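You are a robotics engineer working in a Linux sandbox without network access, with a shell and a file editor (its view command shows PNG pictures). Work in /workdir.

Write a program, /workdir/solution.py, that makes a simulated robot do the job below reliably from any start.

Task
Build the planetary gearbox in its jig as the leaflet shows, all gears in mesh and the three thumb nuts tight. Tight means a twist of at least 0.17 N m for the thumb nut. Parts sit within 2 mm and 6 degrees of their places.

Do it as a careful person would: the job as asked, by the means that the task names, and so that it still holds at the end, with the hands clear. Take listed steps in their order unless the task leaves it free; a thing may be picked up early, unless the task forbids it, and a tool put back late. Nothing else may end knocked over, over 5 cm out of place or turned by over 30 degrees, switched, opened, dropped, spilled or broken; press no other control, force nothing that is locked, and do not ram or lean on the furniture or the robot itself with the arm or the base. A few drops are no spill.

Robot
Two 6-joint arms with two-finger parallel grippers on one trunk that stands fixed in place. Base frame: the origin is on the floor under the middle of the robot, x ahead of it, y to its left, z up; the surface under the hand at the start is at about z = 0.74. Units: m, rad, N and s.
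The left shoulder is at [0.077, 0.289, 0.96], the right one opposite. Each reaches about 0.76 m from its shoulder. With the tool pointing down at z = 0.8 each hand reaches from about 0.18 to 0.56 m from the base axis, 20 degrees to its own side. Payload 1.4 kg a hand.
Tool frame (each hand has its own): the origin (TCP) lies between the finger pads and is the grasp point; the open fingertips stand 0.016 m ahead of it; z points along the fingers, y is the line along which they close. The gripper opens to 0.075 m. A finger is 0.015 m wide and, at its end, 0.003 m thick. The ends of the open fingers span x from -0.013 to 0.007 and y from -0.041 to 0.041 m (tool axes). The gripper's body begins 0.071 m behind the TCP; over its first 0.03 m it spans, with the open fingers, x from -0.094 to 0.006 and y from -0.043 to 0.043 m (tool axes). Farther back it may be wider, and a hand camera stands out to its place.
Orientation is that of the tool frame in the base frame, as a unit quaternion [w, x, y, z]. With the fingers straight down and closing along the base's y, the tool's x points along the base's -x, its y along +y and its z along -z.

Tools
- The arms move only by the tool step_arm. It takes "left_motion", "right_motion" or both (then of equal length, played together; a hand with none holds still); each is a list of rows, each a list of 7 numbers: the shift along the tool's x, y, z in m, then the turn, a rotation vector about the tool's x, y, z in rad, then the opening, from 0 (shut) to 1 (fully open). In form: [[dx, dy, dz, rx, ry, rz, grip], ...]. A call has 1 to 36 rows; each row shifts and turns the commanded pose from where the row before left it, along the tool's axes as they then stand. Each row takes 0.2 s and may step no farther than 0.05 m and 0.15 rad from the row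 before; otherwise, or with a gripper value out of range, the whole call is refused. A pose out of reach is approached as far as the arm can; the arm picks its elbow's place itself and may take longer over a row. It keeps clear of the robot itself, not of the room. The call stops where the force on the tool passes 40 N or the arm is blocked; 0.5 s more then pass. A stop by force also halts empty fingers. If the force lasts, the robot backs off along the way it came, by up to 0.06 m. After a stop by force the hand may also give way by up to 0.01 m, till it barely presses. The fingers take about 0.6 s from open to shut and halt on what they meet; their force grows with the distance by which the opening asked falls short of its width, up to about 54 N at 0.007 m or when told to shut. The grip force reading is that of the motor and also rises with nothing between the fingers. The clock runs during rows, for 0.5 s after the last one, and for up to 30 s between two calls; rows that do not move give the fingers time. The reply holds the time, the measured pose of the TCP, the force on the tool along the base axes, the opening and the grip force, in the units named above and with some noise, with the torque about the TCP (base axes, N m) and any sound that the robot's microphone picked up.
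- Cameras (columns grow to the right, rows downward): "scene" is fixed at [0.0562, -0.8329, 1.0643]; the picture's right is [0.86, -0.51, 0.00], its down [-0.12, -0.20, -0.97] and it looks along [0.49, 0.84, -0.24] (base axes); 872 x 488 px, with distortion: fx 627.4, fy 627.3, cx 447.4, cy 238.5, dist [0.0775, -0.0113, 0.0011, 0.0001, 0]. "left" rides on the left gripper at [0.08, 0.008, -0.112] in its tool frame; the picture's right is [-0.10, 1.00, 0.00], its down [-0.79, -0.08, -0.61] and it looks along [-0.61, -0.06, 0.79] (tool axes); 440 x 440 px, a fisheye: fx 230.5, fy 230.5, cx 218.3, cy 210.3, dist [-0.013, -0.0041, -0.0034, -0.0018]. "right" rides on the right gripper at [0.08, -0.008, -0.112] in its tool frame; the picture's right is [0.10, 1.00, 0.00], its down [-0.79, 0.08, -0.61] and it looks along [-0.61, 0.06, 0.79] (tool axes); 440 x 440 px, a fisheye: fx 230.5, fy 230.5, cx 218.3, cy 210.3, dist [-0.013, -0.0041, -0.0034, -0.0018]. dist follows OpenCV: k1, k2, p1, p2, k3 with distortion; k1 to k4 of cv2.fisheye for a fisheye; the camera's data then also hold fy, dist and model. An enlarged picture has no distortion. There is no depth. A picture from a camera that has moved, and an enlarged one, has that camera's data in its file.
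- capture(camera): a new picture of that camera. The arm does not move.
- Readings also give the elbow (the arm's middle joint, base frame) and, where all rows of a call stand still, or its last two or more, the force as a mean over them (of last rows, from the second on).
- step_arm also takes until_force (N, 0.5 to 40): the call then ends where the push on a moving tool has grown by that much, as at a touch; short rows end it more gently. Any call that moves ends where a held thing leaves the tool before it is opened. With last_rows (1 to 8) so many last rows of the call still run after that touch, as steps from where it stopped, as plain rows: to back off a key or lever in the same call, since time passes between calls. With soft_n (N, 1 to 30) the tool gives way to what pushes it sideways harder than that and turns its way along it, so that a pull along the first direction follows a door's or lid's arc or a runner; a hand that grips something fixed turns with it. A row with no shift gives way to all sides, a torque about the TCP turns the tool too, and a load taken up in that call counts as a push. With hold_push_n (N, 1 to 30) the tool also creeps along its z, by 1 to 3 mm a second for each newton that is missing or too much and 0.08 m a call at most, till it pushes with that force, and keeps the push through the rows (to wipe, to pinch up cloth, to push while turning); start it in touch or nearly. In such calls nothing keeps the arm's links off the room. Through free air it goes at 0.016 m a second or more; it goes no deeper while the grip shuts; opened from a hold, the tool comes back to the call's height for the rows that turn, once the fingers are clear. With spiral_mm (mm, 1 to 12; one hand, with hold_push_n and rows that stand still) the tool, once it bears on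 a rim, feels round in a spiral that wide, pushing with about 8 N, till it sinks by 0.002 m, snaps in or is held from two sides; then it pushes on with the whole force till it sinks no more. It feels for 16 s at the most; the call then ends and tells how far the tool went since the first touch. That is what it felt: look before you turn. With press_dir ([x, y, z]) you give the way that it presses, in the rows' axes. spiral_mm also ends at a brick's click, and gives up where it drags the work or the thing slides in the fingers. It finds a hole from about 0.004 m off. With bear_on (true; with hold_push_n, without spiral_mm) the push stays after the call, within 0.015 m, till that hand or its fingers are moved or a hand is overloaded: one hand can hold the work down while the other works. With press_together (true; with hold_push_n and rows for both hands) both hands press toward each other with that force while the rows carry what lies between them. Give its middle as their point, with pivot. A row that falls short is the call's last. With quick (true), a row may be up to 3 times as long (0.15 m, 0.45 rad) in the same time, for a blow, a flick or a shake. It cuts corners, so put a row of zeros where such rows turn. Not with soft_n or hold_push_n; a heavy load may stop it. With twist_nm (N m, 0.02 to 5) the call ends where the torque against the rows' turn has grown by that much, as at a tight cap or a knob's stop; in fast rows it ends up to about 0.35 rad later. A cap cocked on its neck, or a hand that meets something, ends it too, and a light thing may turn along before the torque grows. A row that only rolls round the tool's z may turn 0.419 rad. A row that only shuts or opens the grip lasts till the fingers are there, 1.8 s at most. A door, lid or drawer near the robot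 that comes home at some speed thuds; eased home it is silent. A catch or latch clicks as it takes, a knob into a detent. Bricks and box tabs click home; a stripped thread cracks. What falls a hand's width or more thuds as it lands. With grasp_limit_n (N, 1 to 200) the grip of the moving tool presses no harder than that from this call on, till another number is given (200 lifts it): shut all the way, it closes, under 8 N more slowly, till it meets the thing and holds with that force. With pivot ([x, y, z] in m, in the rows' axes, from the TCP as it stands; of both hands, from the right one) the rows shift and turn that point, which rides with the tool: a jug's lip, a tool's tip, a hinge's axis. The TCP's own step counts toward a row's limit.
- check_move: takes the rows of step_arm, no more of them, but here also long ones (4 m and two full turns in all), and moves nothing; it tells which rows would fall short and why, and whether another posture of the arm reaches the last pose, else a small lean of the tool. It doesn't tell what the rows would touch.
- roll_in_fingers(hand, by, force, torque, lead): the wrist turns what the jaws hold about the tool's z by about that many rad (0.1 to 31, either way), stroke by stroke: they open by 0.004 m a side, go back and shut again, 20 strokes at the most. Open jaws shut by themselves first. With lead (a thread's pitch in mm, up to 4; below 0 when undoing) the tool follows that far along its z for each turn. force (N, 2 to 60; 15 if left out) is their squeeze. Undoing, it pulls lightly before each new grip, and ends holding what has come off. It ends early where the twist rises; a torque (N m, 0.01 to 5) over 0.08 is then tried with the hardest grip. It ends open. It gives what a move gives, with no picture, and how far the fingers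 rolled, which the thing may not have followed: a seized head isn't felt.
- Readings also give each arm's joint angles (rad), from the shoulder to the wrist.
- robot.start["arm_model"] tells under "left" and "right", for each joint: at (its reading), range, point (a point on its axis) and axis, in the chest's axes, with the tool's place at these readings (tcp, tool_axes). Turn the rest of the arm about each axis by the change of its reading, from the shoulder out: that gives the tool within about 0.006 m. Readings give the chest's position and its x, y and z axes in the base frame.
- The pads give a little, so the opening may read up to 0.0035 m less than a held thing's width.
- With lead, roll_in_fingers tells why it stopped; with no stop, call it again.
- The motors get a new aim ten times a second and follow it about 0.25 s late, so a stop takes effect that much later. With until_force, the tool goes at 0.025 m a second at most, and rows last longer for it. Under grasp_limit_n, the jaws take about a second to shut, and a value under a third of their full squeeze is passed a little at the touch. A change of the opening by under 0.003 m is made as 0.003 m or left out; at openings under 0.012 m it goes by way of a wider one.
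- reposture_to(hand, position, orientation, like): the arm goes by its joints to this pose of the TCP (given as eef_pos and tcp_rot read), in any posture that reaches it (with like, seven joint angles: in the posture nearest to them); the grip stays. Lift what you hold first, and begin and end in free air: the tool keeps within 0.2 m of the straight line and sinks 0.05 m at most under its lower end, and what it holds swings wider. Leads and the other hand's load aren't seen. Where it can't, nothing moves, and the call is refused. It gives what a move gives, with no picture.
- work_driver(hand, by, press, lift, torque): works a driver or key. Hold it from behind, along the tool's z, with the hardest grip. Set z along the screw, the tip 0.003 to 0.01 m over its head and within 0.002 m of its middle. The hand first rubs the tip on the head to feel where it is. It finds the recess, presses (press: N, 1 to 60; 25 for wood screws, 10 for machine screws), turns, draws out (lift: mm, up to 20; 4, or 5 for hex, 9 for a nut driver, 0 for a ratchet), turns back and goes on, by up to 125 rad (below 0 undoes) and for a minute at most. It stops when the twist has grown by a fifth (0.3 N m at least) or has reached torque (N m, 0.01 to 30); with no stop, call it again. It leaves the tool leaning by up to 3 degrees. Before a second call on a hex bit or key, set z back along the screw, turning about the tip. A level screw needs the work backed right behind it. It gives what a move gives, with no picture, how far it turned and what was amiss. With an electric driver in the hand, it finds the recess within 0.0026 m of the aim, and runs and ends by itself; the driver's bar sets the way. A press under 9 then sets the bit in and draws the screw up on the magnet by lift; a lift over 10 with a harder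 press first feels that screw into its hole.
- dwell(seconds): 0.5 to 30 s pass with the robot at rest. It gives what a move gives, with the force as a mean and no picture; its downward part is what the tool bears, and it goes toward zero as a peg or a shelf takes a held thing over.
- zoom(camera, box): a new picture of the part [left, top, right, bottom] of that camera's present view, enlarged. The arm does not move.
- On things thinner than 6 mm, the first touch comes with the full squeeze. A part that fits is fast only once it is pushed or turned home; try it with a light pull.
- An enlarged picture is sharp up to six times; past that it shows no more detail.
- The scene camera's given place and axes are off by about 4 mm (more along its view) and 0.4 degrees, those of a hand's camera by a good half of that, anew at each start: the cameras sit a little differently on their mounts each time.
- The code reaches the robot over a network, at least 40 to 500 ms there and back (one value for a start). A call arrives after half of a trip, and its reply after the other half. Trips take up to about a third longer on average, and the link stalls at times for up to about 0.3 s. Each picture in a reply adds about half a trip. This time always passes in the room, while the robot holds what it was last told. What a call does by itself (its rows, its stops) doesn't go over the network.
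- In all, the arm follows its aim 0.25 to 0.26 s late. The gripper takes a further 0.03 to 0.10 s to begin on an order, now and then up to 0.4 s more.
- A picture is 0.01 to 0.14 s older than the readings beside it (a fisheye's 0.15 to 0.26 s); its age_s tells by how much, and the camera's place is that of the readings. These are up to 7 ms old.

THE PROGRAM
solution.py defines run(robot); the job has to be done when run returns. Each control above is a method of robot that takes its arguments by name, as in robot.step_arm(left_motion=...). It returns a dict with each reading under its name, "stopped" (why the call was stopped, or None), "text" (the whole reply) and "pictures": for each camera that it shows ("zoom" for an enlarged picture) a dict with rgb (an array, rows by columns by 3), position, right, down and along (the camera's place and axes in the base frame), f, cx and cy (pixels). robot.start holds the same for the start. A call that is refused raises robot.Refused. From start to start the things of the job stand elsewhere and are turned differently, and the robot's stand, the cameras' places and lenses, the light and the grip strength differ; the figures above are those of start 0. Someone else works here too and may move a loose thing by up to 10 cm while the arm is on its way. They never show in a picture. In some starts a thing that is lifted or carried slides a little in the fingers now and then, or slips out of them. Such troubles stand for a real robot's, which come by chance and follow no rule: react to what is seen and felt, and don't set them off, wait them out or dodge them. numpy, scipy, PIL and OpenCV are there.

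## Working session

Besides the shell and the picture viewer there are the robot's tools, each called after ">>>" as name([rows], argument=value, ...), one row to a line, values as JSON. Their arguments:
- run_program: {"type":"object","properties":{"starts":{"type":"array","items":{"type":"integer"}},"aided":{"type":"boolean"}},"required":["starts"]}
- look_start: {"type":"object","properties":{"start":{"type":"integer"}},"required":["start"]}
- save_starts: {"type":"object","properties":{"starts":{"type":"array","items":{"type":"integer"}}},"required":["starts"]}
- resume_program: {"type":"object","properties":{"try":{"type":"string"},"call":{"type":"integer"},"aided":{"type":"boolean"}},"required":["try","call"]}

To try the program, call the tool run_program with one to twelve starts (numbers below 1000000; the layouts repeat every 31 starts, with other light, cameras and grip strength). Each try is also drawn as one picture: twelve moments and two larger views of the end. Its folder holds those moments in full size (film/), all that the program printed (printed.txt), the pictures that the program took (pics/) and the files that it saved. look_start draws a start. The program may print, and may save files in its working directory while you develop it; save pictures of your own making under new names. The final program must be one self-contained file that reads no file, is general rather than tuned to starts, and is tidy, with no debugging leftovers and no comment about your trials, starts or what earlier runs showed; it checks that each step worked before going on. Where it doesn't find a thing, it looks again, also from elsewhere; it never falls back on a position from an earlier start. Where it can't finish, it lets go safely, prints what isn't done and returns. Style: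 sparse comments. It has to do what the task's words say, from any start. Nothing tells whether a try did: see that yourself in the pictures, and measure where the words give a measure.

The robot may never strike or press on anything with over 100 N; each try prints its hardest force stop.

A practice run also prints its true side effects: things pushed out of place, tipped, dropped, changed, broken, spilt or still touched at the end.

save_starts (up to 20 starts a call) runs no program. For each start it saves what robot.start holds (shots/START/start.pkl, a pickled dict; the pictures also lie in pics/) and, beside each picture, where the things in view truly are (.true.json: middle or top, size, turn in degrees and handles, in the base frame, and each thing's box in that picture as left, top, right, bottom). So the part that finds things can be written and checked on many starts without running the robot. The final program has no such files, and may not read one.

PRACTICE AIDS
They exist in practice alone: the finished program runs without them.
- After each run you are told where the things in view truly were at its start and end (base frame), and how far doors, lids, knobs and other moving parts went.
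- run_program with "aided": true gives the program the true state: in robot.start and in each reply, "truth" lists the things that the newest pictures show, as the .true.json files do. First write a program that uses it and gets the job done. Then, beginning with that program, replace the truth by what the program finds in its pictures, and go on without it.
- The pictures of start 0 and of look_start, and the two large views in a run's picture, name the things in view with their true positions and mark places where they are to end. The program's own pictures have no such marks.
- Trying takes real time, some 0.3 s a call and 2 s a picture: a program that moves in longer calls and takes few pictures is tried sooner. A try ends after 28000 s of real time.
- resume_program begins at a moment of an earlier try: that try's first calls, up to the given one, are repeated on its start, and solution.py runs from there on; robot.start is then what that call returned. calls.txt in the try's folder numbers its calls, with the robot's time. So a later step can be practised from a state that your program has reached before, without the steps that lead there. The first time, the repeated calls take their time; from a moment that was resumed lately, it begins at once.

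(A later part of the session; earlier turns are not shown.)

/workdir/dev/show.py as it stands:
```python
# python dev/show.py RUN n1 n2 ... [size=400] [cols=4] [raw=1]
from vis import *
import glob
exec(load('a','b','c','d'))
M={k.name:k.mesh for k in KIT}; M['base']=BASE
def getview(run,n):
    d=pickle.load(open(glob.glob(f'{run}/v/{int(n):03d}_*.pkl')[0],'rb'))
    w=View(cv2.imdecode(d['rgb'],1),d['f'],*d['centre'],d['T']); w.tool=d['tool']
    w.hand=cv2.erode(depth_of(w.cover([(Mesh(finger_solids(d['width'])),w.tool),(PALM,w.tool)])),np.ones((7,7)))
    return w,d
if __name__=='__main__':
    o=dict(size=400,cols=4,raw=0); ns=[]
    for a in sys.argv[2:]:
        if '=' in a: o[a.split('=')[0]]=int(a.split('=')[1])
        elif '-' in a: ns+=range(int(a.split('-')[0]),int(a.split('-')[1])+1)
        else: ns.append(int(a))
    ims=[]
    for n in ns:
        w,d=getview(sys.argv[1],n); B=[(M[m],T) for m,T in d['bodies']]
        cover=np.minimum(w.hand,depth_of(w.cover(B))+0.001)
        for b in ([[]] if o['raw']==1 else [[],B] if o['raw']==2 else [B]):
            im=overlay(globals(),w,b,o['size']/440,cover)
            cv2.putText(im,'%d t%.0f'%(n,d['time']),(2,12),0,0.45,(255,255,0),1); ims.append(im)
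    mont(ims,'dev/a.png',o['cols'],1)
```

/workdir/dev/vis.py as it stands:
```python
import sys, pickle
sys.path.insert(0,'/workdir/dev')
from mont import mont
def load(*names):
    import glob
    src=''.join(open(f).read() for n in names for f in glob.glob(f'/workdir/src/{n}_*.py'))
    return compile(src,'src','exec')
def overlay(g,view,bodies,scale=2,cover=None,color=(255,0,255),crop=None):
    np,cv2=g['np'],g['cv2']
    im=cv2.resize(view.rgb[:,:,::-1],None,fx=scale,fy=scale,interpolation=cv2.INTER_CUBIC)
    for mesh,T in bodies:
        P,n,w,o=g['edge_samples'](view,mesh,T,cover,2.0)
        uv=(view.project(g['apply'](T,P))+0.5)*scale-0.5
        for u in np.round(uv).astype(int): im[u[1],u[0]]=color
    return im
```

>>> run_program(starts=[19,23,17,25,15,26,0,2,8,9,24,5], aided=true)

```text
start 19: the program ran to its end; ended at 766 s after 410 calls; force stops 0; side effects: none; picture: runs/016_start19/film.png
truly, at the start (base frame, m): output bearing middle [0.515, -0.192, 0.758], turned -90.0 degrees; output carrier middle [0.644, -0.248, 0.772], turned 112.0 degrees; middle carrier middle [0.53, -0.277, 0.77], turned -110.0 degrees; middle sun gear middle [0.437, -0.106, 0.768], turned -28.0 degrees; input sun gear middle [0.411, -0.268, 0.77], turned 134.0 degrees; planet gear middle [0.449, 0.096, 0.76], turned 170.0 degrees; planet gear middle [0.437, 0.045, 0.76], turned -112.0 degrees; planet gear middle [0.502, 0.019, 0.76], turned -114.0 degrees; planet gear middle [0.417, 0.145, 0.76], turned 177.0 degrees; planet gear middle [0.407, 0.289, 0.746], turned -154.0 degrees; planet gear middle [0.412, 0.24, 0.76], turned 23.0 degrees; ring gear middle [0.608, 0.264, 0.764], turned -58.0 degrees; ring gear middle [0.606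, 0.069, 0.764], turned -94.0 degrees; gearbox spider middle [0.613, -0.358, 0.767], turned -82.0 degrees; hand crank middle [0.52, -0.373, 0.768], turned 111.0 degrees; thumb nut middle [0.441, -0.42, 0.761], turned -62.0 degrees
truly, at the end (base frame, m): output bearing middle [0.515, -0.192, 0.758], turned -90.0 degrees; output carrier middle [0.644, -0.248, 0.772], turned 112.0 degrees; middle carrier middle [0.53, -0.277, 0.77], turned -110.0 degrees; middle sun gear middle [0.437, -0.106, 0.768], turned -28.0 degrees; input sun gear middle [0.411, -0.268, 0.77], turned 133.0 degrees; planet gear middle [0.449, 0.096, 0.76], turned 170.0 degrees; planet gear middle [0.437, 0.045, 0.76], turned -112.0 degrees; planet gear middle [0.502, 0.019, 0.76], turned -114.0 degrees; planet gear middle [0.417, 0.145, 0.76], turned 177.0 degrees; planet gear middle [0.407, 0.289, 0.746], turned -154.0 degrees; planet gear middle [0.412, 0.24, 0.76], turned 23.0 degrees; ring gear middle [0.547, -0.08, 0.788], turned -90.0 degrees; ring gear middle [0.548, -0.08, 0.807], turned -90.0 degrees; gearbox spider middle [0.533, -0.069, 0.82], turned 30.0 degrees; hand crank middle [0.442, -0.317, 0.768], turned 117.0 degrees; thumb nut middle [0.514, -0.125, 0.83], turned -61.0 degrees
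Traceback (most recent call last):
  File "solution.py", line 1966, in guarded
    try: f(Spy(robot))
         ~^^^^^^^^^^^^
  File "solution.py", line 1982, in main
    say('=== STEP',i,step.kind.name); b.put_in(step); checkpoint(b,str(i))
                                      ~~~~~~~~^^^^^^
  File "solution.py", line 1717, in put_in
    raise Trouble(reason)
<run_path>.Trouble: the thumb nut is not where it was thought to be

start 23: the program ran to its end; ended at 866 s after 387 calls; force stops 0; side effects: gb nut2 on the floor; picture: runs/016_start23/film.png
truly, at the start (base frame, m): output bearing middle [0.543, -0.295, 0.758], turned 46.0 degrees; output carrier middle [0.668, -0.179, 0.774], turned -78.0 degrees; middle carrier middle [0.58, -0.227, 0.77], turned -110.0 degrees; middle sun gear middle [0.488, -0.316, 0.768], turned 65.0 degrees; input sun gear middle [0.447, -0.403, 0.756], turned 177.0 degrees; planet gear middle [0.463, 0.24, 0.76], turned -2.0 degrees; planet gear middle [0.531, 0.07, 0.76], turned 139.0 degrees; planet gear middle [0.485, 0.146, 0.76], turned -95.0 degrees; planet gear middle [0.472, 0.059, 0.76], turned -165.0 degrees; planet gear middle [0.476, 0.35, 0.746], turned -96.0 degrees; planet gear middle [0.527, 0.318, 0.76], turned -9.0 degrees; ring gear middle [0.666, 0.27, 0.764], turned 39.0 degrees; ring gear middle [0.656, 0.119, 0.764], turned -94.0 degrees; gearbox spider middle [0.663, -0.308, 0.767], turned -82.0 degrees; hand crank middle [0.483, -0.099, 0.768], turned -115.0 degrees; thumb nut middle [0.521, -0.406, 0.747], turned 22.0 degrees
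truly, at the end (base frame, m): output bearing middle [0.543, -0.295, 0.758], turned 46.0 degrees; output carrier middle [0.668, -0.179, 0.774], turned -78.0 degrees; middle carrier middle [0.58, -0.227, 0.77], turned -110.0 degrees; middle sun gear middle [0.488, -0.316, 0.768], turned 65.0 degrees; input sun gear middle [0.447, -0.403, 0.756], turned 177.0 degrees; planet gear middle [0.463, 0.24, 0.76], turned -2.0 degrees; planet gear middle [0.531, 0.07, 0.76], turned 139.0 degrees; planet gear middle [0.485, 0.146, 0.76], turned -95.0 degrees; planet gear middle [0.472, 0.059, 0.76], turned -165.0 degrees; planet gear middle [0.476, 0.35, 0.746], turned -96.0 degrees; planet gear middle [0.527, 0.318, 0.76], turned -9.0 degrees; ring gear middle [0.586, -0.024, 0.788], turned 30.0 degrees; ring gear middle [0.597, -0.031, 0.807], turned -90.0 degrees; gearbox spider middle [0.583, -0.02, 0.82], turned 30.0 degrees; hand crank middle [0.482, -0.099, 0.768], turned -115.0 degrees; thumb nut middle [0.564, -0.076, 0.83], turned 79.0 degrees
Traceback (most recent call last):
  File "solution.py", line 1966, in guarded
    try: f(Spy(robot))
         ~^^^^^^^^^^^^
  File "solution.py", line 1982, in main
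    say('=== STEP',i,step.kind.name); b.put_in(step); checkpoint(b,str(i))
                                      ~~~~~~~~^^^^^^
  File "solution.py", line 1717, in put_in
    raise Trouble(reason)
<run_path>.Trouble: the thumb nut is not where it was thought to be

start 17: the program ran to its end; ended at 835 s after 368 calls; force stops 0; side effects: none; picture: runs/016_start17/film.png
truly, at the start (base frame, m): output bearing middle [0.307, -0.237, 0.758], turned -116.0 degrees; output carrier middle [0.519, -0.243, 0.772], turned 113.0 degrees; middle carrier middle [0.43, -0.327, 0.77], turned -110.0 degrees; middle sun gear middle [0.33, -0.16, 0.768], turned 119.0 degrees; input sun gear middle [0.426, -0.456, 0.77], turned 170.0 degrees; planet gear middle [0.558, 0.138, 0.76], turned 38.0 degrees; planet gear middle [0.309, 0.235, 0.746], turned -99.0 degrees; planet gear middle [0.507, 0.132, 0.76], turned -67.0 degrees; planet gear middle [0.409, 0.213, 0.76], turned -179.0 degrees; planet gear middle [0.332, 0.148, 0.76], turned 102.0 degrees; planet gear middle [0.364, -0.026, 0.76], turned -93.0 degrees; ring gear middle [0.509, 0.24, 0.76], turned 160.0 degrees; ring gear middle [0.507, 0.047, 0.764], turned 3.0 degrees; gearbox spider middle [0.513, -0.408, 0.767], turned -82.0 degrees; hand crank middle [0.371, -0.418, 0.768], turned 82.0 degrees; thumb nut middle [0.33, -0.308, 0.761], turned -33.0 degrees
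truly, at the end (base frame, m): output bearing middle [0.307, -0.237, 0.758], turned -116.0 degrees; output carrier middle [0.519, -0.243, 0.772], turned 113.0 degrees; middle carrier middle [0.43, -0.327, 0.77], turned -110.0 degrees; middle sun gear middle [0.33, -0.16, 0.768], turned 119.0 degrees; input sun gear middle [0.426, -0.456, 0.77], turned 170.0 degrees; planet gear middle [0.558, 0.138, 0.76], turned 38.0 degrees; planet gear middle [0.309, 0.235, 0.746], turned -99.0 degrees; planet gear middle [0.507, 0.132, 0.76], turned -67.0 degrees; planet gear middle [0.409, 0.213, 0.76], turned -179.0 degrees; planet gear middle [0.332, 0.148, 0.76], turned 102.0 degrees; planet gear middle [0.364, -0.026, 0.76], turned -93.0 degrees; ring gear middle [0.436, -0.123, 0.788], turned 29.0 degrees; ring gear middle [0.436, -0.123, 0.807], turned 30.0 degrees; gearbox spider middle [0.433, -0.141, 0.82], turned 150.0 degrees; hand crank middle [0.371, -0.418, 0.768], turned 82.0 degrees; thumb nut middle [0.414, -0.175, 0.83], turned -158.0 degrees

start 25: the program ran to its end; ended at 824 s after 415 calls; force stops 0; side effects: none; picture: runs/016_start25/film.png
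truly, at the start (base frame, m): output bearing middle [0.317, -0.104, 0.758], turned 120.0 degrees; output carrier middle [0.547, -0.214, 0.773], turned 115.0 degrees; middle carrier middle [0.43, -0.277, 0.77], turned -110.0 degrees; middle sun gear middle [0.481, -0.448, 0.754], turned 97.0 degrees; input sun gear middle [0.306, -0.247, 0.77], turned 101.0 degrees; planet gear middle [0.318, 0.211, 0.76], turned 88.0 degrees; planet gear middle [0.402, 0.046, 0.76], turned -163.0 degrees; planet gear middle [0.405, 0.124, 0.76], turned -81.0 degrees; planet gear middle [0.327, 0.257, 0.76], turned -56.0 degrees; planet gear middle [0.317, 0.153, 0.76], turned -49.0 degrees; planet gear middle [0.327, -0.014, 0.76], turned -122.0 degrees; ring gear middle [0.536, 0.225, 0.764], turned -118.0 degrees; ring gear middle [0.506, 0.069, 0.764], turned -94.0 degrees; gearbox spider middle [0.513, -0.358, 0.767], turned -82.0 degrees; hand crank middle [0.313, -0.415, 0.768], turned 156.0 degrees; thumb nut middle [0.392, -0.21, 0.761], turned 147.0 degrees
truly, at the end (base frame, m): output bearing middle [0.317, -0.104, 0.758], turned 120.0 degrees; output carrier middle [0.547, -0.214, 0.773], turned 115.0 degrees; middle carrier middle [0.43, -0.277, 0.77], turned -110.0 degrees; middle sun gear middle [0.481, -0.448, 0.754], turned 97.0 degrees; input sun gear middle [0.306, -0.247, 0.77], turned 101.0 degrees; planet gear middle [0.318, 0.211, 0.76], turned 88.0 degrees; planet gear middle [0.402, 0.046, 0.76], turned -163.0 degrees; planet gear middle [0.405, 0.124, 0.76], turned -81.0 degrees; planet gear middle [0.327, 0.257, 0.76], turned -56.0 degrees; planet gear middle [0.317, 0.153, 0.76], turned -49.0 degrees; planet gear middle [0.327, -0.014, 0.76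], turned -122.0 degrees; ring gear middle [0.435, -0.087, 0.807], turned 150.0 degrees; ring gear middle [0.447, -0.08, 0.788], turned -90.0 degrees; gearbox spider middle [0.433, -0.069, 0.82], turned 30.0 degrees; hand crank middle [0.313, -0.415, 0.768], turned 156.0 degrees; thumb nut middle [0.414, -0.035, 0.83], turned -179.0 degrees
Traceback (most recent call last):
  File "solution.py", line 1966, in guarded
    try: f(Spy(robot))
         ~^^^^^^^^^^^^
  File "solution.py", line 1982, in main
    say('=== STEP',i,step.kind.name); b.put_in(step); checkpoint(b,str(i))
                                      ~~~~~~~~^^^^^^
  File "solution.py", line 1717, in put_in
    raise Trouble(reason)
<run_path>.Trouble: the thumb nut is not where it was thought to be

start 15: the program ran to its end; ended at 890 s after 493 calls; force stops 0; side effects: none; picture: runs/016_start15/film.png
truly, at the start (base frame, m): output bearing middle [0.501, 0.156, 0.758], turned -71.0 degrees; output carrier middle [0.71, -0.033, 0.772], turned -118.0 degrees; middle carrier middle [0.58, -0.177, 0.77], turned -110.0 degrees; middle sun gear middle [0.58, -0.079, 0.768], turned -116.0 degrees; input sun gear middle [0.498, -0.126, 0.77], turned -132.0 degrees; planet gear middle [0.499, 0.398, 0.746], turned -131.0 degrees; planet gear middle [0.508, 0.204, 0.76], turned -174.0 degrees; planet gear middle [0.495, -0.059, 0.76], turned 99.0 degrees; planet gear middle [0.524, 0.318, 0.76], turned -134.0 degrees; planet gear middle [0.444, -0.029, 0.753], turned -70.0 degrees; planet gear middle [0.466, 0.038, 0.76], turned -50.0 degrees; ring gear middle [0.632, 0.365, 0.764], turned -21.0 degrees; ring gear middle [0.656, 0.169, 0.764], turned -94.0 degrees; gearbox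 spider middle [0.663, -0.258, 0.767], turned -82.0 degrees; hand crank middle [0.558, -0.291, 0.768], turned -89.0 degrees; thumb nut middle [0.483, -0.343, 0.747], turned 21.0 degrees
truly, at the end (base frame, m): output bearing middle [0.502, 0.16, 0.758], turned -71.0 degrees; output carrier middle [0.711, -0.029, 0.772], turned -118.0 degrees; middle carrier middle [0.581, -0.173, 0.77], turned -110.0 degrees; middle sun gear middle [0.581, -0.075, 0.768], turned -117.0 degrees; input sun gear middle [0.499, -0.122, 0.77], turned -132.0 degrees; planet gear middle [0.499, 0.398, 0.746], turned -131.0 degrees; planet gear middle [0.509, 0.208, 0.76], turned -174.0 degrees; planet gear middle [0.496, -0.055, 0.76], turned 99.0 degrees; planet gear middle [0.525, 0.322, 0.76], turned -134.0 degrees; planet gear middle [0.444, -0.028, 0.752], turned -65.0 degrees; planet gear middle [0.467, 0.042, 0.76], turned -50.0 degrees; ring gear middle [0.599, 0.024, 0.788], turned -90.0 degrees; ring gear middle [0.599, 0.024, 0.807], turned -90.0 degrees; gearbox spider middle [0.584, 0.035, 0.82], turned 30.0 degrees; hand crank middle [0.608, -0.273, 0.768], turned -80.0 degrees; thumb nut middle [0.483, -0.343, 0.747], turned 21.0 degrees
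Traceback (most recent call last):
  File "solution.py", line 1966, in guarded
    try: f(Spy(robot))
         ~^^^^^^^^^^^^
  File "solution.py", line 1982, in main
    say('=== STEP',i,step.kind.name); b.put_in(step); checkpoint(b,str(i))
                                      ~~~~~~~~^^^^^^
  File "solution.py", line 1717, in put_in
    raise Trouble(reason)
<run_path>.Trouble: the thumb nut is not where it was thought to be

start 26: the program ran to its end; ended at 341 s after 199 calls; force stops 0; side effects: gb lid is still touched; picture: runs/016_start26/film.png
truly, at the start (base frame, m): output bearing middle [0.562, 0.208, 0.758], turned 18.0 degrees; output carrier middle [0.668, -0.129, 0.774], turned -78.0 degrees; middle carrier middle [0.58, -0.177, 0.77], turned -110.0 degrees; middle sun gear middle [0.471, 0.02, 0.768], turned -110.0 degrees; input sun gear middle [0.495, -0.162, 0.77], turned -99.0 degrees; planet gear middle [0.511, 0.206, 0.76], turned 20.0 degrees; planet gear middle [0.488, -0.033, 0.76], turned 18.0 degrees; planet gear middle [0.515, 0.368, 0.76], turned -89.0 degrees; planet gear middle [0.446, 0.322, 0.753], turned 112.0 degrees; planet gear middle [0.512, 0.157, 0.76], turned -169.0 degrees; planet gear middle [0.444, 0.076, 0.753], turned -51.0 degrees; ring gear middle [0.673, 0.337, 0.764], turned 170.0 degrees; ring gear middle [0.662, 0.195, 0.764], turned -106.0 degrees; gearbox spider middle [0.663, -0.258, 0.767], turned -82.0 degrees; hand crank middle [0.538, -0.35, 0.754], turned 173.0 degrees; thumb nut middle [0.5, -0.105, 0.761], turned 125.0 degrees
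truly, at the end (base frame, m): output bearing middle [0.562, 0.208, 0.758], turned 18.0 degrees; output carrier middle [0.668, -0.129, 0.774], turned -78.0 degrees; middle carrier middle [0.58, -0.177, 0.77], turned -110.0 degrees; middle sun gear middle [0.471, 0.02, 0.768], turned -110.0 degrees; input sun gear middle [0.495, -0.162, 0.77], turned -99.0 degrees; planet gear middle [0.511, 0.206, 0.76], turned 20.0 degrees; planet gear middle [0.488, -0.033, 0.76], turned 18.0 degrees; planet gear middle [0.515, 0.368, 0.76], turned -89.0 degrees; planet gear middle [0.446, 0.322, 0.753], turned 113.0 degrees; planet gear middle [0.512, 0.157, 0.76], turned -169.0 degrees; planet gear middle [0.444, 0.076, 0.753], turned -52.0 degrees; ring gear middle [0.586, 0.013, 0.788], turned 150.0 degrees; ring gear middle [0.598, 0.019, 0.807], turned -90.0 degrees; gearbox spider middle [0.581, 0.031, 0.855], turned 30.0 degrees; hand crank middle [0.538, -0.35, 0.754], turned 173.0 degrees; thumb nut middle [0.5, -0.105, 0.761], turned 125.0 degrees
Traceback (most recent call last):
  File "solution.py", line 1966, in guarded
    try: f(Spy(robot))
         ~^^^^^^^^^^^^
  File "solution.py", line 1982, in main
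    say('=== STEP',i,step.kind.name); b.put_in(step); checkpoint(b,str(i))
                                      ~~~~~~~~^^^^^^
  File "solution.py", line 1717, in put_in
    raise Trouble(reason)
<run_path>.Trouble: there is no room to set the spider down

start 0: the program ran to its end; ended at 176 s after 133 calls; force stops 0; side effects: none; picture: runs/016_start0/film.png
truly, at the start (base frame, m): output bearing middle [0.363, -0.307, 0.758], turned -96.0 degrees; output carrier middle [0.615, -0.1, 0.772], turned 86.0 degrees; middle carrier middle [0.48, -0.227, 0.77], turned -110.0 degrees; middle sun gear middle [0.373, 0.047, 0.768], turned 140.0 degrees; input sun gear middle [0.388, -0.019, 0.77], turned 109.0 degrees; planet gear middle [0.445, 0.346, 0.746], turned -27.0 degrees; planet gear middle [0.505, 0.306, 0.76], turned 88.0 degrees; planet gear middle [0.397, 0.248, 0.76], turned 176.0 degrees; planet gear middle [0.384, 0.31, 0.76], turned 31.0 degrees; planet gear middle [0.454, 0.265, 0.76], turned 156.0 degrees; planet gear middle [0.435, 0.132, 0.76], turned 73.0 degrees; ring gear middle [0.61, 0.285, 0.764], turned 135.0 degrees; ring gear middle [0.556, 0.119, 0.764], turned -94.0 degrees; gearbox spider middle [0.563, -0.308, 0.767], turned -82.0 degrees; hand crank middle [0.409, -0.158, 0.768], turned 48.0 degrees; thumb nut middle [0.369, -0.39, 0.75], turned 114.0 degrees
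truly, at the end (base frame, m): output bearing middle [0.49, -0.03, 0.776], turned 155.0 degrees; output carrier middle [0.615, -0.1, 0.772], turned 86.0 degrees; middle carrier middle [0.48, -0.227, 0.77], turned -110.0 degrees; middle sun gear middle [0.373, 0.047, 0.768], turned 140.0 degrees; input sun gear middle [0.388, -0.019, 0.77], turned 109.0 degrees; planet gear middle [0.445, 0.346, 0.746], turned -27.0 degrees; planet gear middle [0.505, 0.306, 0.76], turned 88.0 degrees; planet gear middle [0.397, 0.248, 0.76], turned 176.0 degrees; planet gear middle [0.384, 0.31, 0.76], turned 31.0 degrees; planet gear middle [0.454, 0.265, 0.76], turned 156.0 degrees; planet gear middle [0.435, 0.132, 0.76], turned 73.0 degrees; ring gear middle [0.61, 0.285, 0.764], turned 135.0 degrees; ring gear middle [0.556, 0.119, 0.764], turned -94.0 degrees; gearbox spider middle [0.563, -0.308, 0.767], turned -82.0 degrees; hand crank middle [0.409, -0.158, 0.768], turned 48.0 degrees; thumb nut middle [0.369, -0.39, 0.75], turned 114.0 degrees
Traceback (most recent call last):
  File "solution.py", line 1966, in guarded
    try: f(Spy(robot))
         ~^^^^^^^^^^^^
  File "solution.py", line 1982, in main
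    say('=== STEP',i,step.kind.name); b.put_in(step); checkpoint(b,str(i))
                                      ~~~~~~~~^^^^^^
  File "solution.py", line 1717, in put_in
    raise Trouble(reason)
<run_path>.Trouble: the bearing is not where it was thought to be

start 2: the program ran to its end; ended at 733 s after 463 calls; force stops 0; side effects: none; picture: runs/016_start2/film.png
truly, at the start (base frame, m): output bearing middle [0.407, -0.267, 0.758], turned 76.0 degrees; output carrier middle [0.518, -0.129, 0.774], turned -78.0 degrees; middle carrier middle [0.43, -0.177, 0.77], turned -110.0 degrees; middle sun gear middle [0.271, -0.074, 0.75], turned 121.0 degrees; input sun gear middle [0.408, -0.38, 0.751], turned 130.0 degrees; planet gear middle [0.294, 0.256, 0.753], turned 105.0 degrees; planet gear middle [0.356, 0.185, 0.76], turned -103.0 degrees; planet gear middle [0.307, 0.124, 0.76], turned -95.0 degrees; planet gear middle [0.353, 0.266, 0.76], turned -83.0 degrees; planet gear middle [0.4, 0.269, 0.76], turned -103.0 degrees; planet gear middle [0.345, 0.365, 0.76], turned 123.0 degrees; ring gear middle [0.505, 0.331, 0.764], turned -129.0 degrees; ring gear middle [0.506, 0.169, 0.764], turned -94.0 degrees; gearbox spider middle [0.513, -0.258, 0.767], turned -82.0 degrees; hand crank middle [0.304, 0.002, 0.768], turned -55.0 degrees; thumb nut middle [0.322, -0.211, 0.761], turned 3.0 degrees
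truly, at the end (base frame, m): output bearing middle [0.441, 0.02, 0.776], turned 103.0 degrees; output carrier middle [0.445, 0.023, 0.778], turned -52.0 degrees; middle carrier middle [0.439, 0.014, 0.806], turned 162.0 degrees; middle sun gear middle [0.441, 0.019, 0.799], turned -21.0 degrees; input sun gear middle [0.441, 0.019, 0.819], turned 107.0 degrees; planet gear middle [0.464, 0.024, 0.809], turned -7.0 degrees; planet gear middle [0.433, -0.003, 0.809], turned -98.0 degrees; planet gear middle [0.459, 0.035, 0.791], turned -123.0 degrees; planet gear middle [0.425, 0.037, 0.809], turned -67.0 degrees; planet gear middle [0.444, -0.004, 0.791], turned -94.0 degrees; planet gear middle [0.418, 0.028, 0.791], turned 85.0 degrees; ring gear middle [0.437, 0.013, 0.807], turned 150.0 degrees; ring gear middle [0.448, 0.02, 0.788], turned -90.0 degrees; gearbox spider middle [0.434, 0.031, 0.82], turned 30.0 degrees; hand crank middle [0.432, 0.01, 0.839], turned -133.0 degrees; thumb nut middle [0.322, -0.211, 0.761], turned 3.0 degrees

start 8: the program ran to its end; ended at 172 s after 133 calls; force stops 0; side effects: none; picture: runs/016_start8/film.png
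truly, at the start (base frame, m): output bearing middle [0.515, -0.092, 0.758], turned -90.0 degrees; output carrier middle [0.658, -0.135, 0.772], turned 1.0 degrees; middle carrier middle [0.53, -0.177, 0.77], turned -110.0 degrees; middle sun gear middle [0.421, -0.104, 0.768], turned 174.0 degrees; input sun gear middle [0.464, -0.157, 0.77], turned 11.0 degrees; planet gear middle [0.439, 0.104, 0.76], turned -96.0 degrees; planet gear middle [0.411, 0.274, 0.76], turned -39.0 degrees; planet gear middle [0.498, 0.367, 0.76], turned -92.0 degrees; planet gear middle [0.412, 0.39, 0.746], turned -18.0 degrees; planet gear middle [0.393, -0.001, 0.753], turned 91.0 degrees; planet gear middle [0.429, 0.206, 0.76], turned -178.0 degrees; ring gear middle [0.66, 0.362, 0.76], turned -61.0 degrees; ring gear middle [0.614, 0.194, 0.764], turned -148.0 degrees; gearbox spider middle [0.613, -0.258, 0.767], turned -82.0 degrees; hand crank middle [0.371, -0.27, 0.749], turned -99.0 degrees; thumb nut middle [0.395, -0.054, 0.75], turned -29.0 degrees
truly, at the end (base frame, m): output bearing middle [0.54, 0.02, 0.776], turned -68.0 degrees; output carrier middle [0.692, -0.14, 0.756], turned -111.0 degrees; middle carrier middle [0.53, -0.177, 0.77], turned -110.0 degrees; middle sun gear middle [0.421, -0.104, 0.768], turned 174.0 degrees; input sun gear middle [0.464, -0.157, 0.77], turned 11.0 degrees; planet gear middle [0.439, 0.104, 0.76], turned -96.0 degrees; planet gear middle [0.411, 0.274, 0.76], turned -39.0 degrees; planet gear middle [0.498, 0.367, 0.76], turned -92.0 degrees; planet gear middle [0.412, 0.39, 0.746], turned -18.0 degrees; planet gear middle [0.393, -0.001, 0.753], turned 91.0 degrees; planet gear middle [0.429, 0.206, 0.76], turned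 -178.0 degrees; ring gear middle [0.66, 0.362, 0.76], turned -61.0 degrees; ring gear middle [0.614, 0.194, 0.764], turned -148.0 degrees; gearbox spider middle [0.613, -0.258, 0.767], turned -82.0 degrees; hand crank middle [0.371, -0.27, 0.749], turned -99.0 degrees; thumb nut middle [0.395, -0.054, 0.75], turned -29.0 degrees
Traceback (most recent call last):
  File "solution.py", line 1966, in guarded
    try: f(Spy(robot))
         ~^^^^^^^^^^^^
  File "solution.py", line 1982, in main
    say('=== STEP',i,step.kind.name); b.put_in(step); checkpoint(b,str(i))
                                      ~~~~~~~~^^^^^^
  File "solution.py", line 1717, in put_in
    raise Trouble(reason)
<run_path>.Trouble: the output carrier is not where it was thought to be

start 9: the program ran to its end; ended at 861 s after 579 calls; force stops 0; side effects: none; picture: runs/016_start9/film.png
truly, at the start (base frame, m): output bearing middle [0.457, -0.013, 0.758], turned 126.0 degrees; output carrier middle [0.692, -0.188, 0.766], turned -6.0 degrees; middle carrier middle [0.58, -0.277, 0.77], turned -110.0 degrees; middle sun gear middle [0.439, -0.353, 0.759], turned -161.0 degrees; input sun gear middle [0.605, -0.194, 0.77], turned 108.0 degrees; planet gear middle [0.56, 0.28, 0.753], turned 163.0 degrees; planet gear middle [0.486, -0.07, 0.76], turned 162.0 degrees; planet gear middle [0.52, 0.177, 0.76], turned -64.0 degrees; planet gear middle [0.492, 0.238, 0.76], turned -83.0 degrees; planet gear middle [0.566, 0.022, 0.76], turned -68.0 degrees; planet gear middle [0.517, 0.07, 0.76], turned 121.0 degrees; ring gear middle [0.663, 0.28, 0.762], turned 153.0 degrees; ring gear middle [0.681, 0.062, 0.764], turned -169.0 degrees; gearbox spider middle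 [0.663, -0.358, 0.767], turned -82.0 degrees; hand crank middle [0.527, -0.45, 0.762], turned 90.0 degrees; thumb nut middle [0.445, -0.313, 0.75], turned 103.0 degrees
truly, at the end (base frame, m): output bearing middle [0.59, -0.08, 0.776], turned 165.0 degrees; output carrier middle [0.591, -0.074, 0.778], turned -10.0 degrees; middle carrier middle [0.593, -0.075, 0.806], turned -36.0 degrees; middle sun gear middle [0.59, -0.08, 0.799], turned 22.0 degrees; input sun gear middle [0.59, -0.08, 0.819], turned 129.0 degrees; planet gear middle [0.566, -0.077, 0.809], turned 56.0 degrees; planet gear middle [0.567, -0.088, 0.791], turned 125.0 degrees; planet gear middle [0.604, -0.06, 0.809], turned -33.0 degrees; planet gear middle [0.6, -0.101, 0.809], turned 174.0 degrees; planet gear middle [0.608, -0.095, 0.791], turned -116.0 degrees; planet gear middle [0.594, -0.056, 0.791], turned 123.0 degrees; ring gear middle [0.586, -0.073, 0.788], turned 30.0 degrees; ring gear middle [0.586, -0.087, 0.807], turned 150.0 degrees; gearbox spider middle [0.583, -0.069, 0.82], turned 30.0 degrees; hand crank middle [0.577, -0.082, 0.839], turned -171.0 degrees; thumb nut middle [0.445, -0.313, 0.75], turned 103.0 degrees

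start 24: the program ran to its end; ended at 918 s after 557 calls; force stops 0; side effects: none; picture: runs/016_start24/film.png
truly, at the start (base frame, m): output bearing middle [0.398, -0.104, 0.752], turned -80.0 degrees; output carrier middle [0.639, -0.163, 0.773], turned 104.0 degrees; middle carrier middle [0.53, -0.227, 0.77], turned -110.0 degrees; middle sun gear middle [0.439, -0.28, 0.768], turned 80.0 degrees; input sun gear middle [0.354, -0.214, 0.751], turned 73.0 degrees; planet gear middle [0.433, 0.308, 0.76], turned -175.0 degrees; planet gear middle [0.394, 0.203, 0.753], turned -90.0 degrees; planet gear middle [0.415, 0.02, 0.76], turned 143.0 degrees; planet gear middle [0.408, 0.256, 0.76], turned 74.0 degrees; planet gear middle [0.496, 0.339, 0.746], turned -20.0 degrees; planet gear middle [0.393, 0.135, 0.752], turned 53.0 degrees; ring gear middle [0.681, 0.267, 0.763], turned 36.0 degrees; ring gear middle [0.61, 0.128, 0.764], turned 0.0 degrees; gearbox spider middle [0.613, -0.308, 0.767], turned -82.0 degrees; hand crank middle [0.499, -0.329, 0.768], turned 31.0 degrees; thumb nut middle [0.542, -0.406, 0.747], turned 117.0 degrees
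truly, at the end (base frame, m): output bearing middle [0.541, -0.03, 0.776], turned 112.0 degrees; output carrier middle [0.535, -0.031, 0.778], turned 100.0 degrees; middle carrier middle [0.546, -0.028, 0.806], turned -77.0 degrees; middle sun gear middle [0.541, -0.03, 0.799], turned 45.0 degrees; input sun gear middle [0.541, -0.03, 0.819], turned -160.0 degrees; planet gear middle [0.557, -0.048, 0.791], turned -157.0 degrees; planet gear middle [0.534, -0.053, 0.809], turned 109.0 degrees; planet gear middle [0.517, -0.034, 0.791], turned 83.0 degrees; planet gear middle [0.524, -0.012, 0.809], turned -11.0 degrees; planet gear middle [0.564, -0.024, 0.809], turned -41.0 degrees; planet gear middle [0.549, -0.007, 0.791], turned -66.0 degrees; ring gear middle [0.537, -0.023, 0.807], turned 30.0 degrees; ring gear middle [0.549, -0.03, 0.788], turned -90.0 degrees; gearbox spider middle [0.534, -0.019, 0.82], turned 30.0 degrees; hand crank middle [0.553, -0.025, 0.839], turned 20.0 degrees; thumb nut middle [0.542, -0.406, 0.747], turned 117.0 degrees

start 5: the program ran to its end; ended at 742 s after 467 calls; force stops 0; side effects: none; picture: runs/016_start5/film.png
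truly, at the start (base frame, m): output bearing middle [0.469, -0.159, 0.758], turned 144.0 degrees; output carrier middle [0.685, -0.109, 0.772], turned 34.0 degrees; middle carrier middle [0.58, -0.177, 0.77], turned -110.0 degrees; middle sun gear middle [0.418, -0.28, 0.75], turned -158.0 degrees; input sun gear middle [0.486, 0.08, 0.77], turned -121.0 degrees; planet gear middle [0.448, 0.235, 0.754], turned -28.0 degrees; planet gear middle [0.553, 0.166, 0.76], turned -86.0 degrees; planet gear middle [0.597, 0.366, 0.76], turned -101.0 degrees; planet gear middle [0.52, 0.275, 0.76], turned -23.0 degrees; planet gear middle [0.524, 0.393, 0.746], turned 166.0 degrees; planet gear middle [0.466, 0.377, 0.754], turned 90.0 degrees; ring gear middle [0.723, 0.301, 0.764], turned -174.0 degrees; ring gear middle [0.656, 0.169, 0.764], turned -94.0 degrees; gearbox spider middle [0.663, -0.258, 0.767], turned -82.0 degrees; hand crank middle [0.535, -0.295, 0.768], turned 116.0 degrees; thumb nut middle [0.462, 0.015, 0.761], turned -59.0 degrees
truly, at the end (base frame, m): output bearing middle [0.59, 0.02, 0.776], turned 152.0 degrees; middle carrier middle [0.595, 0.021, 0.806], turned -80.0 degrees; middle sun gear middle [0.59, 0.021, 0.799], turned 100.0 degrees; input sun gear middle [0.589, 0.021, 0.819], turned -114.0 degrees; planet gear middle [0.581, -0.002, 0.809], turned 57.0 degrees; planet gear middle [0.585, -0.003, 0.791], turned -171.0 degrees; planet gear middle [0.613, 0.024, 0.809], turned 176.0 degrees; planet gear middle [0.574, 0.039, 0.809], turned -93.0 degrees; planet gear middle [0.572, 0.037, 0.791], turned 129.0 degrees; planet gear middle [0.613, 0.028, 0.791], turned 8.0 degrees; ring gear middle [0.585, 0.014, 0.807], turned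 150.0 degrees; ring gear middle [0.598, 0.021, 0.788], turned -90.0 degrees; gearbox spider middle [0.602, 0.02, 0.82], turned -90.0 degrees; hand crank middle [0.576, 0.019, 0.839], turned -175.0 degrees; thumb nut middle [0.462, 0.015, 0.761], turned -60.0 degrees; thumb nut middle [0.479, -0.038, 0.761], turned -147.0 degrees
```

```bash
cd /workdir; for s in 19 23 17 25 15 26 0 2 8 9 24 5; do echo "$s: $(tail -1 runs/016_start$s/trace.txt)"; done; cut -c1-200 runs/016_start0/trace.txt | sed -n '/CHECKPOINT s/,$p' | head -70
```

```text
19: [ 765.6 #410 r3652] END cpu 64.53
23: [ 865.4 #387 r2642] END cpu 58.05
17: [ 834.1 #368 r3990] END cpu 58.11
25: [ 823.3 #415 r3653] END cpu 66.46
15: [ 889.7 #493 r3597] END cpu 103.51
26: [ 340.3 #199 r1166] END cpu 32.93
0: [ 175.7 #133 r297] END cpu 34.16
2: [ 732.1 #463 r2286] END cpu 87.07
8: [ 171.2 #133 r304] END cpu 35.55
9: [ 860.8 #579 r3410] END cpu 95.72
24: [ 917.4 #557 r2999] END cpu 109.27
5: [ 741.2 #467 r2419] END cpu 83.72
[ 112.3 #77 r187] CHECKPOINT s 77
[ 112.3 #77 r187] === STEP 0 bearing
[ 112.3 #77 r188] PICK bearing right lean 2 in part 0 tilt 2 w 28.00 slack 0.72
[ 118.1 #80 r193] identify v47 bearing OK edge 0.48 col 0.91 n 897 tilt 1 [-129.2 -279.7 -19.5] low 754.3
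[ 121.8 #82 r196]  lower [-0.0 -1.1 17.5 -0.4 -0.4 -0.1] -> [1.5 0.4 1.0 -0.3 -0.2 0.0] F [-0.8 -0.6 0.5]
[ 123.1 #83 r201]  picked width 26.2 [0.8 1.0 -0.2 -0.2 0.1 0.0] [-2.8 -0.8 0.0]
[ 123.1 #83 r201]  goal [0.0 0.0 -6.0 -60.0] drop 2.11 lean 0 slack 0.46
[ 129.4 #86 r213] held v48 bearing edge 0.45 width 26.2 change [0.5 0.1 -0.7 0.3 0.2 4.6]
[ 129.4 #87 r215] jig v49 edge 0.70 n 420 change [-1.7 2.8 -0.5 -0.5 -0.1 0.1]
[ 129.4 #87 r215]  goal [0.0 0.0 -6.0 -75.0] drop 2.88 lean 1 slack 0.34
[ 133.7 #89 r222]  lower [-0.6 -0.1 3.9 -0.1 0.4 0.3] -> [-0.1 0.1 0.9 0.0 0.2 0.3] F [-0.3 -0.2 0.2]
[ 133.7 #89 r222]  release tilt 1 lean 0
[ 136.2 #91 r228] jig v50 edge 0.68 n 533 change [-0.0 1.2 1.1 0.2 0.1 0.1]
[ 136.2 #92 r230] identify v51 bearing OK edge 0.48 col 1.00 n 689 tilt 1 [1.3 -2.0 -5.9] low 768.5
[ 140.2 #95 r235] jig v52 edge 0.73 n 537 change [0.1 -0.7 -1.0 0.0 0.2 0.0]
[ 140.2 #96 r237] identify v53 bearing no edge 0.57 col 0.00 n 682 tilt 2 [0.1 0.4 -7.4] low 765.8
[ 146.6 #99 r244] jig v54 edge 0.71 n 697 change [-0.7 -2.7 -1.7 0.3 -0.4 -0.1]
[ 146.6 #100 r246] identify v55 bearing no edge 0.49 col 0.00 n 635 tilt 0 [0.6 0.1 -2.5] low 769.4
[ 146.6 #100 r246] TROUBLE the bearing is not where it was thought to be
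[ 150.0 #103 r251] identify v56 bearing OK edge 0.59 col 0.85 n 369 tilt 2 [5.4 0.7 -5.4] low 766.3
[ 150.0 #103 r251] scan v57 [0.6 2.7 -16.0]
[ 150.0 #103 r251] TROUBLE the bearing is not where it was thought to be
[ 152.6 #106 r255] identify v58 bearing OK edge 0.61 col 0.91 n 342 tilt 2 [5.0 0.2 -5.2] low 766.3
[ 152.6 #106 r255] scan v59 [5.4 0.7 -16.0]
[ 152.6 #106 r256] TROUBLE the bearing is not where it was thought to be
[ 155.2 #109 r261] identify v60 bearing OK edge 0.61 col 0.91 n 321 tilt 2 [5.2 0.4 -6.0] low 765.5
[ 155.2 #109 r261] scan v61 [5.0 0.2 -16.0]
[ 155.2 #109 r261] TROUBLE the bearing is not where it was thought to be
[ 157.7 #112 r265] identify v62 bearing OK edge 0.61 col 0.90 n 323 tilt 1 [5.2 0.7 -5.7] low 765.9
[ 157.7 #112 r265] scan v63 [5.2 0.4 -16.0]
[ 157.7 #112 r265] TROUBLE the bearing is not where it was thought to be
[ 160.3 #115 r269] identify v64 bearing OK edge 0.61 col 0.90 n 325 tilt 1 [5.3 0.8 -5.7] low 766.0
[ 160.3 #115 r269] scan v65 [5.2 0.7 -16.0]
[ 160.3 #115 r269] TROUBLE the bearing is not where it was thought to be
[ 162.8 #118 r274] identify v66 bearing OK edge 0.63 col 0.89 n 310 tilt 2 [5.4 0.8 -6.0] low 765.6
[ 162.8 #118 r274] scan v67 [5.2 0.8 -16.0]
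[ 162.8 #118 r274] TROUBLE the bearing is not where it was thought to be
[ 165.5 #121 r278] identify v68 bearing OK edge 0.60 col 0.87 n 332 tilt 2 [5.6 1.2 -5.8] low 765.8
[ 165.5 #121 r278] scan v69 [5.3 0.8 -16.0]
[ 165.5 #121 r279] TROUBLE the bearing is not where it was thought to be
[ 168.1 #124 r283] identify v70 bearing OK edge 0.61 col 0.91 n 319 tilt 1 [4.9 1.9 -6.5] low 765.3
[ 168.1 #124 r283] scan v71 [5.6 1.2 -16.0]
[ 168.1 #124 r283] TROUBLE the bearing is not where it was thought to be
[ 170.6 #127 r287] identify v72 bearing OK edge 0.61 col 0.91 n 321 tilt 2 [4.7 2.4 -6.6] low 765.0
[ 170.6 #127 r287] scan v73 [4.8 1.9 -16.0]
[ 170.6 #127 r288] TROUBLE the bearing is not where it was thought to be
[ 173.1 #130 r292] identify v74 bearing OK edge 0.59 col 0.88 n 357 tilt 2 [4.9 2.6 -6.2] low 765.3
[ 173.1 #130 r292] scan v75 [4.6 2.4 -16.0]
[ 173.1 #130 r292] TROUBLE the bearing is not where it was thought to be
[ 175.7 #133 r296] identify v76 bearing OK edge 0.61 col 0.90 n 316 tilt 2 [4.8 2.2 -6.4] low 765.2
[ 175.7 #133 r296] scan v77 [4.9 2.6 -16.0]
[ 175.7 #133 r297] TROUBLE the bearing is not where it was thought to be
[ 175.7 #133 r297] CRASH Traceback (most recent call last):
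  File "solution.py", line 1966, in guarded
    try: f(Spy(robot))
         ~^^^^^^^^^^^^
  File "solution.py", line 1982, in main
    say('=== STEP',i,step.kind.name); b.put_in(step); checkpoint(b,str(i))
                                      ~~~~~~~~^^^^^^
  File "solution.py", line 1717, in put_in
    raise Trouble(reason)
<run_path>.Trouble: the bearing is not where it was thought to be

[ 175.7 #133 r297] END cpu 34.16
```

```bash
cd /workdir && cut -c1-200 runs/016_start8/trace.txt | sed -n '/calibrated/,$p' | head -90
```

```text
[  63.7 #40 r86] calibrated
[  66.8 #43 r91] identify v19 spider OK edge 0.78 col 0.90 n 386 tilt 0 [61.1 -281.5 -9.6] low 765.4
[  66.8 #44 r102] identify v20 crank OK edge 0.55 col 0.86 n 214 tilt 92 [-164.5 -293.4 -26.7] low 741.2
[  66.8 #45 r106] identify v21 input sun OK edge 0.62 col 0.74 n 396 tilt 0 [-74.8 -177.9 -14.8] low 754.6
[  66.8 #46 r112] identify v22 middle carrier OK edge 0.65 col 0.73 n 359 tilt 1 [-14.5 -196.2 -6.3] low 763.9
[  66.8 #47 r115] identify v23 thumb nut OK edge 0.66 col 0.44 n 168 tilt 1 [-22.5 -362.1 -17.9] low 752.6
[  66.8 #48 r118] identify v24 thumb nut OK edge 0.54 col 0.79 n 222 tilt 177 [-92.0 -385.0 -17.1] low 753.7
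[  66.8 #48 r118] scan v25 [-110.0 -330.0 -18.0]
[  77.0 #51 r124] identify v26 output carrier OK edge 0.70 col 0.94 n 279 tilt 0 [121.0 -160.7 1.7] low 754.4
[  77.0 #51 r124] scan v27 [80.0 -330.0 -18.0]
[  80.5 #54 r131] identify v28 ring no edge 0.37 col 0.00 n 336 tilt 70 [-3.7 -63.9 -0.4] low 721.6
[  80.5 #55 r134] identify v29 bearing OK edge 0.65 col 0.99 n 501 tilt 3 [-24.3 -111.7 -20.8] low 752.5
[  80.5 #55 r134] scan v30 [80.0 -110.0 -18.0]
[  84.7 #58 r141] identify v31 middle sun OK edge 0.59 col 0.89 n 437 tilt 0 [-120.3 -124.1 -14.1] low 754.7
[  84.7 #59 r147] identify v32 planet OK edge 0.54 col 0.79 n 341 tilt 90 [-148.6 -22.0 -23.2] low 741.5
[  84.7 #60 r150] identify v33 thumb nut OK edge 0.60 col 0.49 n 169 tilt 39 [-146.7 -74.3 -25.8] low 741.7
[  84.7 #60 r150] scan v34 [-110.0 -110.0 -18.0]
[  90.1 #63 r155] identify v35 ring OK edge 0.66 col 0.92 n 968 tilt 0 [68.1 178.4 -14.9] low 753.2
[  90.1 #64 r157] identify v36 planet OK edge 0.59 col 0.73 n 332 tilt 0 [-130.0 251.1 -17.3] low 754.6
[  90.1 #65 r159] identify v37 planet OK edge 0.59 col 0.53 n 347 tilt 1 [-112.1 183.5 -17.6] low 754.3
[  90.1 #66 r162] identify v38 planet OK edge 0.61 col 0.68 n 388 tilt 0 [-102.2 82.1 -18.0] low 753.9
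[  90.1 #66 r162] scan v39 [-110.0 110.0 -18.0]
[  95.3 #68 r165] scan v40 [80.0 110.0 -18.0]
[ 102.9 #72 r176] identify v41 ring OK edge 0.60 col 0.81 n 998 tilt 12 [111.2 341.1 -17.4] low 739.6
[ 102.9 #73 r178] identify v42 planet OK edge 0.59 col 0.87 n 479 tilt 1 [-43.8 350.0 -17.5] low 754.4
[ 102.9 #73 r178] scan v43 [80.0 330.0 -18.0]
[ 106.5 #76 r184] identify v44 planet OK edge 0.62 col 0.27 n 332 tilt 0 [-130.2 371.9 -30.3] low 741.6
[ 106.5 #76 r184] scan v45 [-110.0 330.0 -18.0]
[ 106.5 #76 r184] lacking []
[ 106.5 #76 r184] CHECKPOINT s 76
[ 106.5 #76 r184] === STEP 0 bearing
[ 106.5 #76 r184] PICK bearing right lean 25 in part 28 tilt 3 w 28.00 slack 1.09
[ 113.5 #79 r191] identify v46 bearing OK edge 0.51 col 0.90 n 861 tilt 0 [-25.1 -113.0 -19.7] low 754.2
[ 117.1 #81 r194]  lower [-1.0 0.6 14.8 0.0 0.4 -0.1] -> [0.2 0.8 0.1 0.2 0.2 0.1] F [-2.1 -1.9 1.1]
[ 118.5 #82 r199]  picked width 27.0 [1.1 0.0 0.6 0.3 0.0 -0.1] [0.4 0.5 1.1]
[ 118.5 #82 r199]  goal [0.0 0.0 -6.0 -60.0] drop 2.65 lean 28 slack 0.60
[ 122.9 #84 r208] held v47 bearing edge 0.52 width 27.0 change [0.0 -0.2 0.5 0.9 -0.1 2.0]
[ 122.9 #85 r210] jig v48 edge 0.68 n 565 change [-0.1 -1.3 0.2 0.0 -0.0 -0.0]
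[ 122.9 #85 r210]  goal [0.0 0.0 -6.0 -60.0] drop 2.11 lean 28 slack 0.61
[ 127.8 #89 r222]  lower [0.2 0.5 6.8 -0.2 0.1 -0.0] -> [0.1 -0.1 0.3 -0.2 0.1 -0.1] F [-2.5 -1.2 1.6]
[ 127.8 #89 r222]  release tilt 0 lean 28
[ 130.2 #91 r234] jig v49 edge 0.67 n 633 change [-0.2 0.6 0.5 0.1 -0.1 0.0]
[ 130.2 #92 r235] identify v50 bearing OK edge 0.50 col 0.93 n 747 tilt 0 [-0.1 0.1 -1.8] low 772.9
[ 130.2 #92 r235] PLACED bearing [-0.1 0.0 0.2 -0.3 0.2 -2.6] sight [5.9 4.4 -6.7]
[ 130.2 #92 r235] CHECKPOINT 0 92
[ 130.2 #92 r235] === STEP 1 output carrier
[ 130.2 #92 r235] PICK output carrier right lean 35 in part 35 tilt 0 w 12.00 slack 0.60
[ 133.7 #94 r240] identify v51 output carrier OK edge 0.63 col 0.93 n 427 tilt 0 [119.9 -159.5 3.3] low 756.4
[ 138.2 #97 r244]  lower [-1.1 -0.1 14.7 0.2 0.1 -0.1] -> [1.5 1.3 -0.7 0.3 -0.4 0.1] F [-2.5 -0.3 0.2]
[ 143.0 #101 r251]  NOT PICKED width 22.0 [-1.0 0.1 25.2 0.0 0.0 -0.2] [0.8 0.5 -0.7]
[ 143.0 #101 r252] PICK output carrier right lean 35 in part 35 tilt 0 w 12.00 slack 0.61
[ 144.5 #103 r255] identify v52 output carrier no edge 0.20 col 0.72 n 330 tilt 89 [138.1 -177.5 -4.3] low 753.8
[ 144.5 #103 r255] TROUBLE the output carrier is not where it was thought to be
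[ 147.3 #106 r260] identify v53 output carrier OK edge 0.63 col 0.93 n 308 tilt 92 [159.6 -164.3 -19.2] low 740.4
[ 147.3 #106 r260] scan v54 [119.8 -159.6 -18.5]
[ 147.3 #106 r260] TROUBLE the output carrier is not where it was thought to be
[ 150.1 #109 r265] identify v55 output carrier OK edge 0.64 col 0.95 n 317 tilt 92 [159.8 -167.6 -19.3] low 740.3
[ 150.1 #109 r265] scan v56 [159.6 -164.3 -18.6]
[ 150.1 #109 r265] TROUBLE the output carrier is not where it was thought to be
[ 152.8 #112 r270] identify v57 output carrier OK edge 0.64 col 0.94 n 316 tilt 92 [159.7 -167.5 -19.2] low 740.4
[ 152.8 #112 r270] scan v58 [159.8 -167.6 -18.6]
[ 152.8 #112 r270] TROUBLE the output carrier is not where it was thought to be
[ 155.4 #115 r275] identify v59 output carrier OK edge 0.64 col 0.94 n 323 tilt 92 [159.7 -167.8 -19.4] low 740.2
[ 155.4 #115 r275] scan v60 [159.7 -167.5 -18.6]
[ 155.4 #115 r275] TROUBLE the output carrier is not where it was thought to be
[ 158.2 #118 r280] identify v61 output carrier OK edge 0.64 col 0.94 n 322 tilt 92 [158.8 -167.7 -19.6] low 740.0
[ 158.2 #118 r280] scan v62 [159.7 -167.8 -18.6]
[ 158.2 #118 r280] TROUBLE the output carrier is not where it was thought to be
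[ 160.7 #121 r285] identify v63 output carrier OK edge 0.63 col 0.94 n 323 tilt 92 [160.9 -167.5 -18.7] low 740.9
[ 160.7 #121 r285] scan v64 [158.8 -167.7 -18.6]
[ 160.7 #121 r285] TROUBLE the output carrier is not where it was thought to be
[ 163.4 #124 r289] identify v65 output carrier OK edge 0.63 col 0.94 n 318 tilt 92 [159.6 -167.6 -19.3] low 740.3
[ 163.4 #124 r289] scan v66 [160.9 -167.5 -18.6]
[ 163.4 #124 r289] TROUBLE the output carrier is not where it was thought to be
[ 165.9 #127 r294] identify v67 output carrier OK edge 0.63 col 0.94 n 323 tilt 92 [160.8 -166.8 -18.8] low 740.9
[ 165.9 #127 r294] scan v68 [159.6 -167.6 -18.6]
[ 165.9 #127 r294] TROUBLE the output carrier is not where it was thought to be
[ 168.5 #130 r299] identify v69 output carrier OK edge 0.64 col 0.94 n 322 tilt 92 [159.6 -165.9 -19.1] low 740.6
[ 168.5 #130 r299] scan v70 [160.8 -166.8 -18.6]
[ 168.5 #130 r299] TROUBLE the output carrier is not where it was thought to be
[ 171.2 #133 r304] identify v71 output carrier OK edge 0.64 col 0.94 n 321 tilt 92 [160.1 -164.6 -18.9] low 740.8
[ 171.2 #133 r304] scan v72 [159.6 -165.9 -18.6]
[ 171.2 #133 r304] TROUBLE the output carrier is not where it was thought to be
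[ 171.2 #133 r304] CRASH Traceback (most recent call last):
  File "solution.py", line 1966, in guarded
    try: f(Spy(robot))
         ~^^^^^^^^^^^^
  File "solution.py", line 1982, in main
    say('=== STEP',i,step.kind.name); b.put_in(step); checkpoint(b,str(i))
                                      ~~~~~~~~^^^^^^
```

```bash
cd /workdir && OMP_NUM_THREADS=1 python dev/show.py runs/016_start0 50-56 58 raw=2 size=330 cols=6 && cp dev/a.png dev/b.png && OMP_NUM_THREADS=1 python dev/show.py runs/016_start8 26 51 52 53 raw=2 size=400 cols=4
```

```text
(no output)
```

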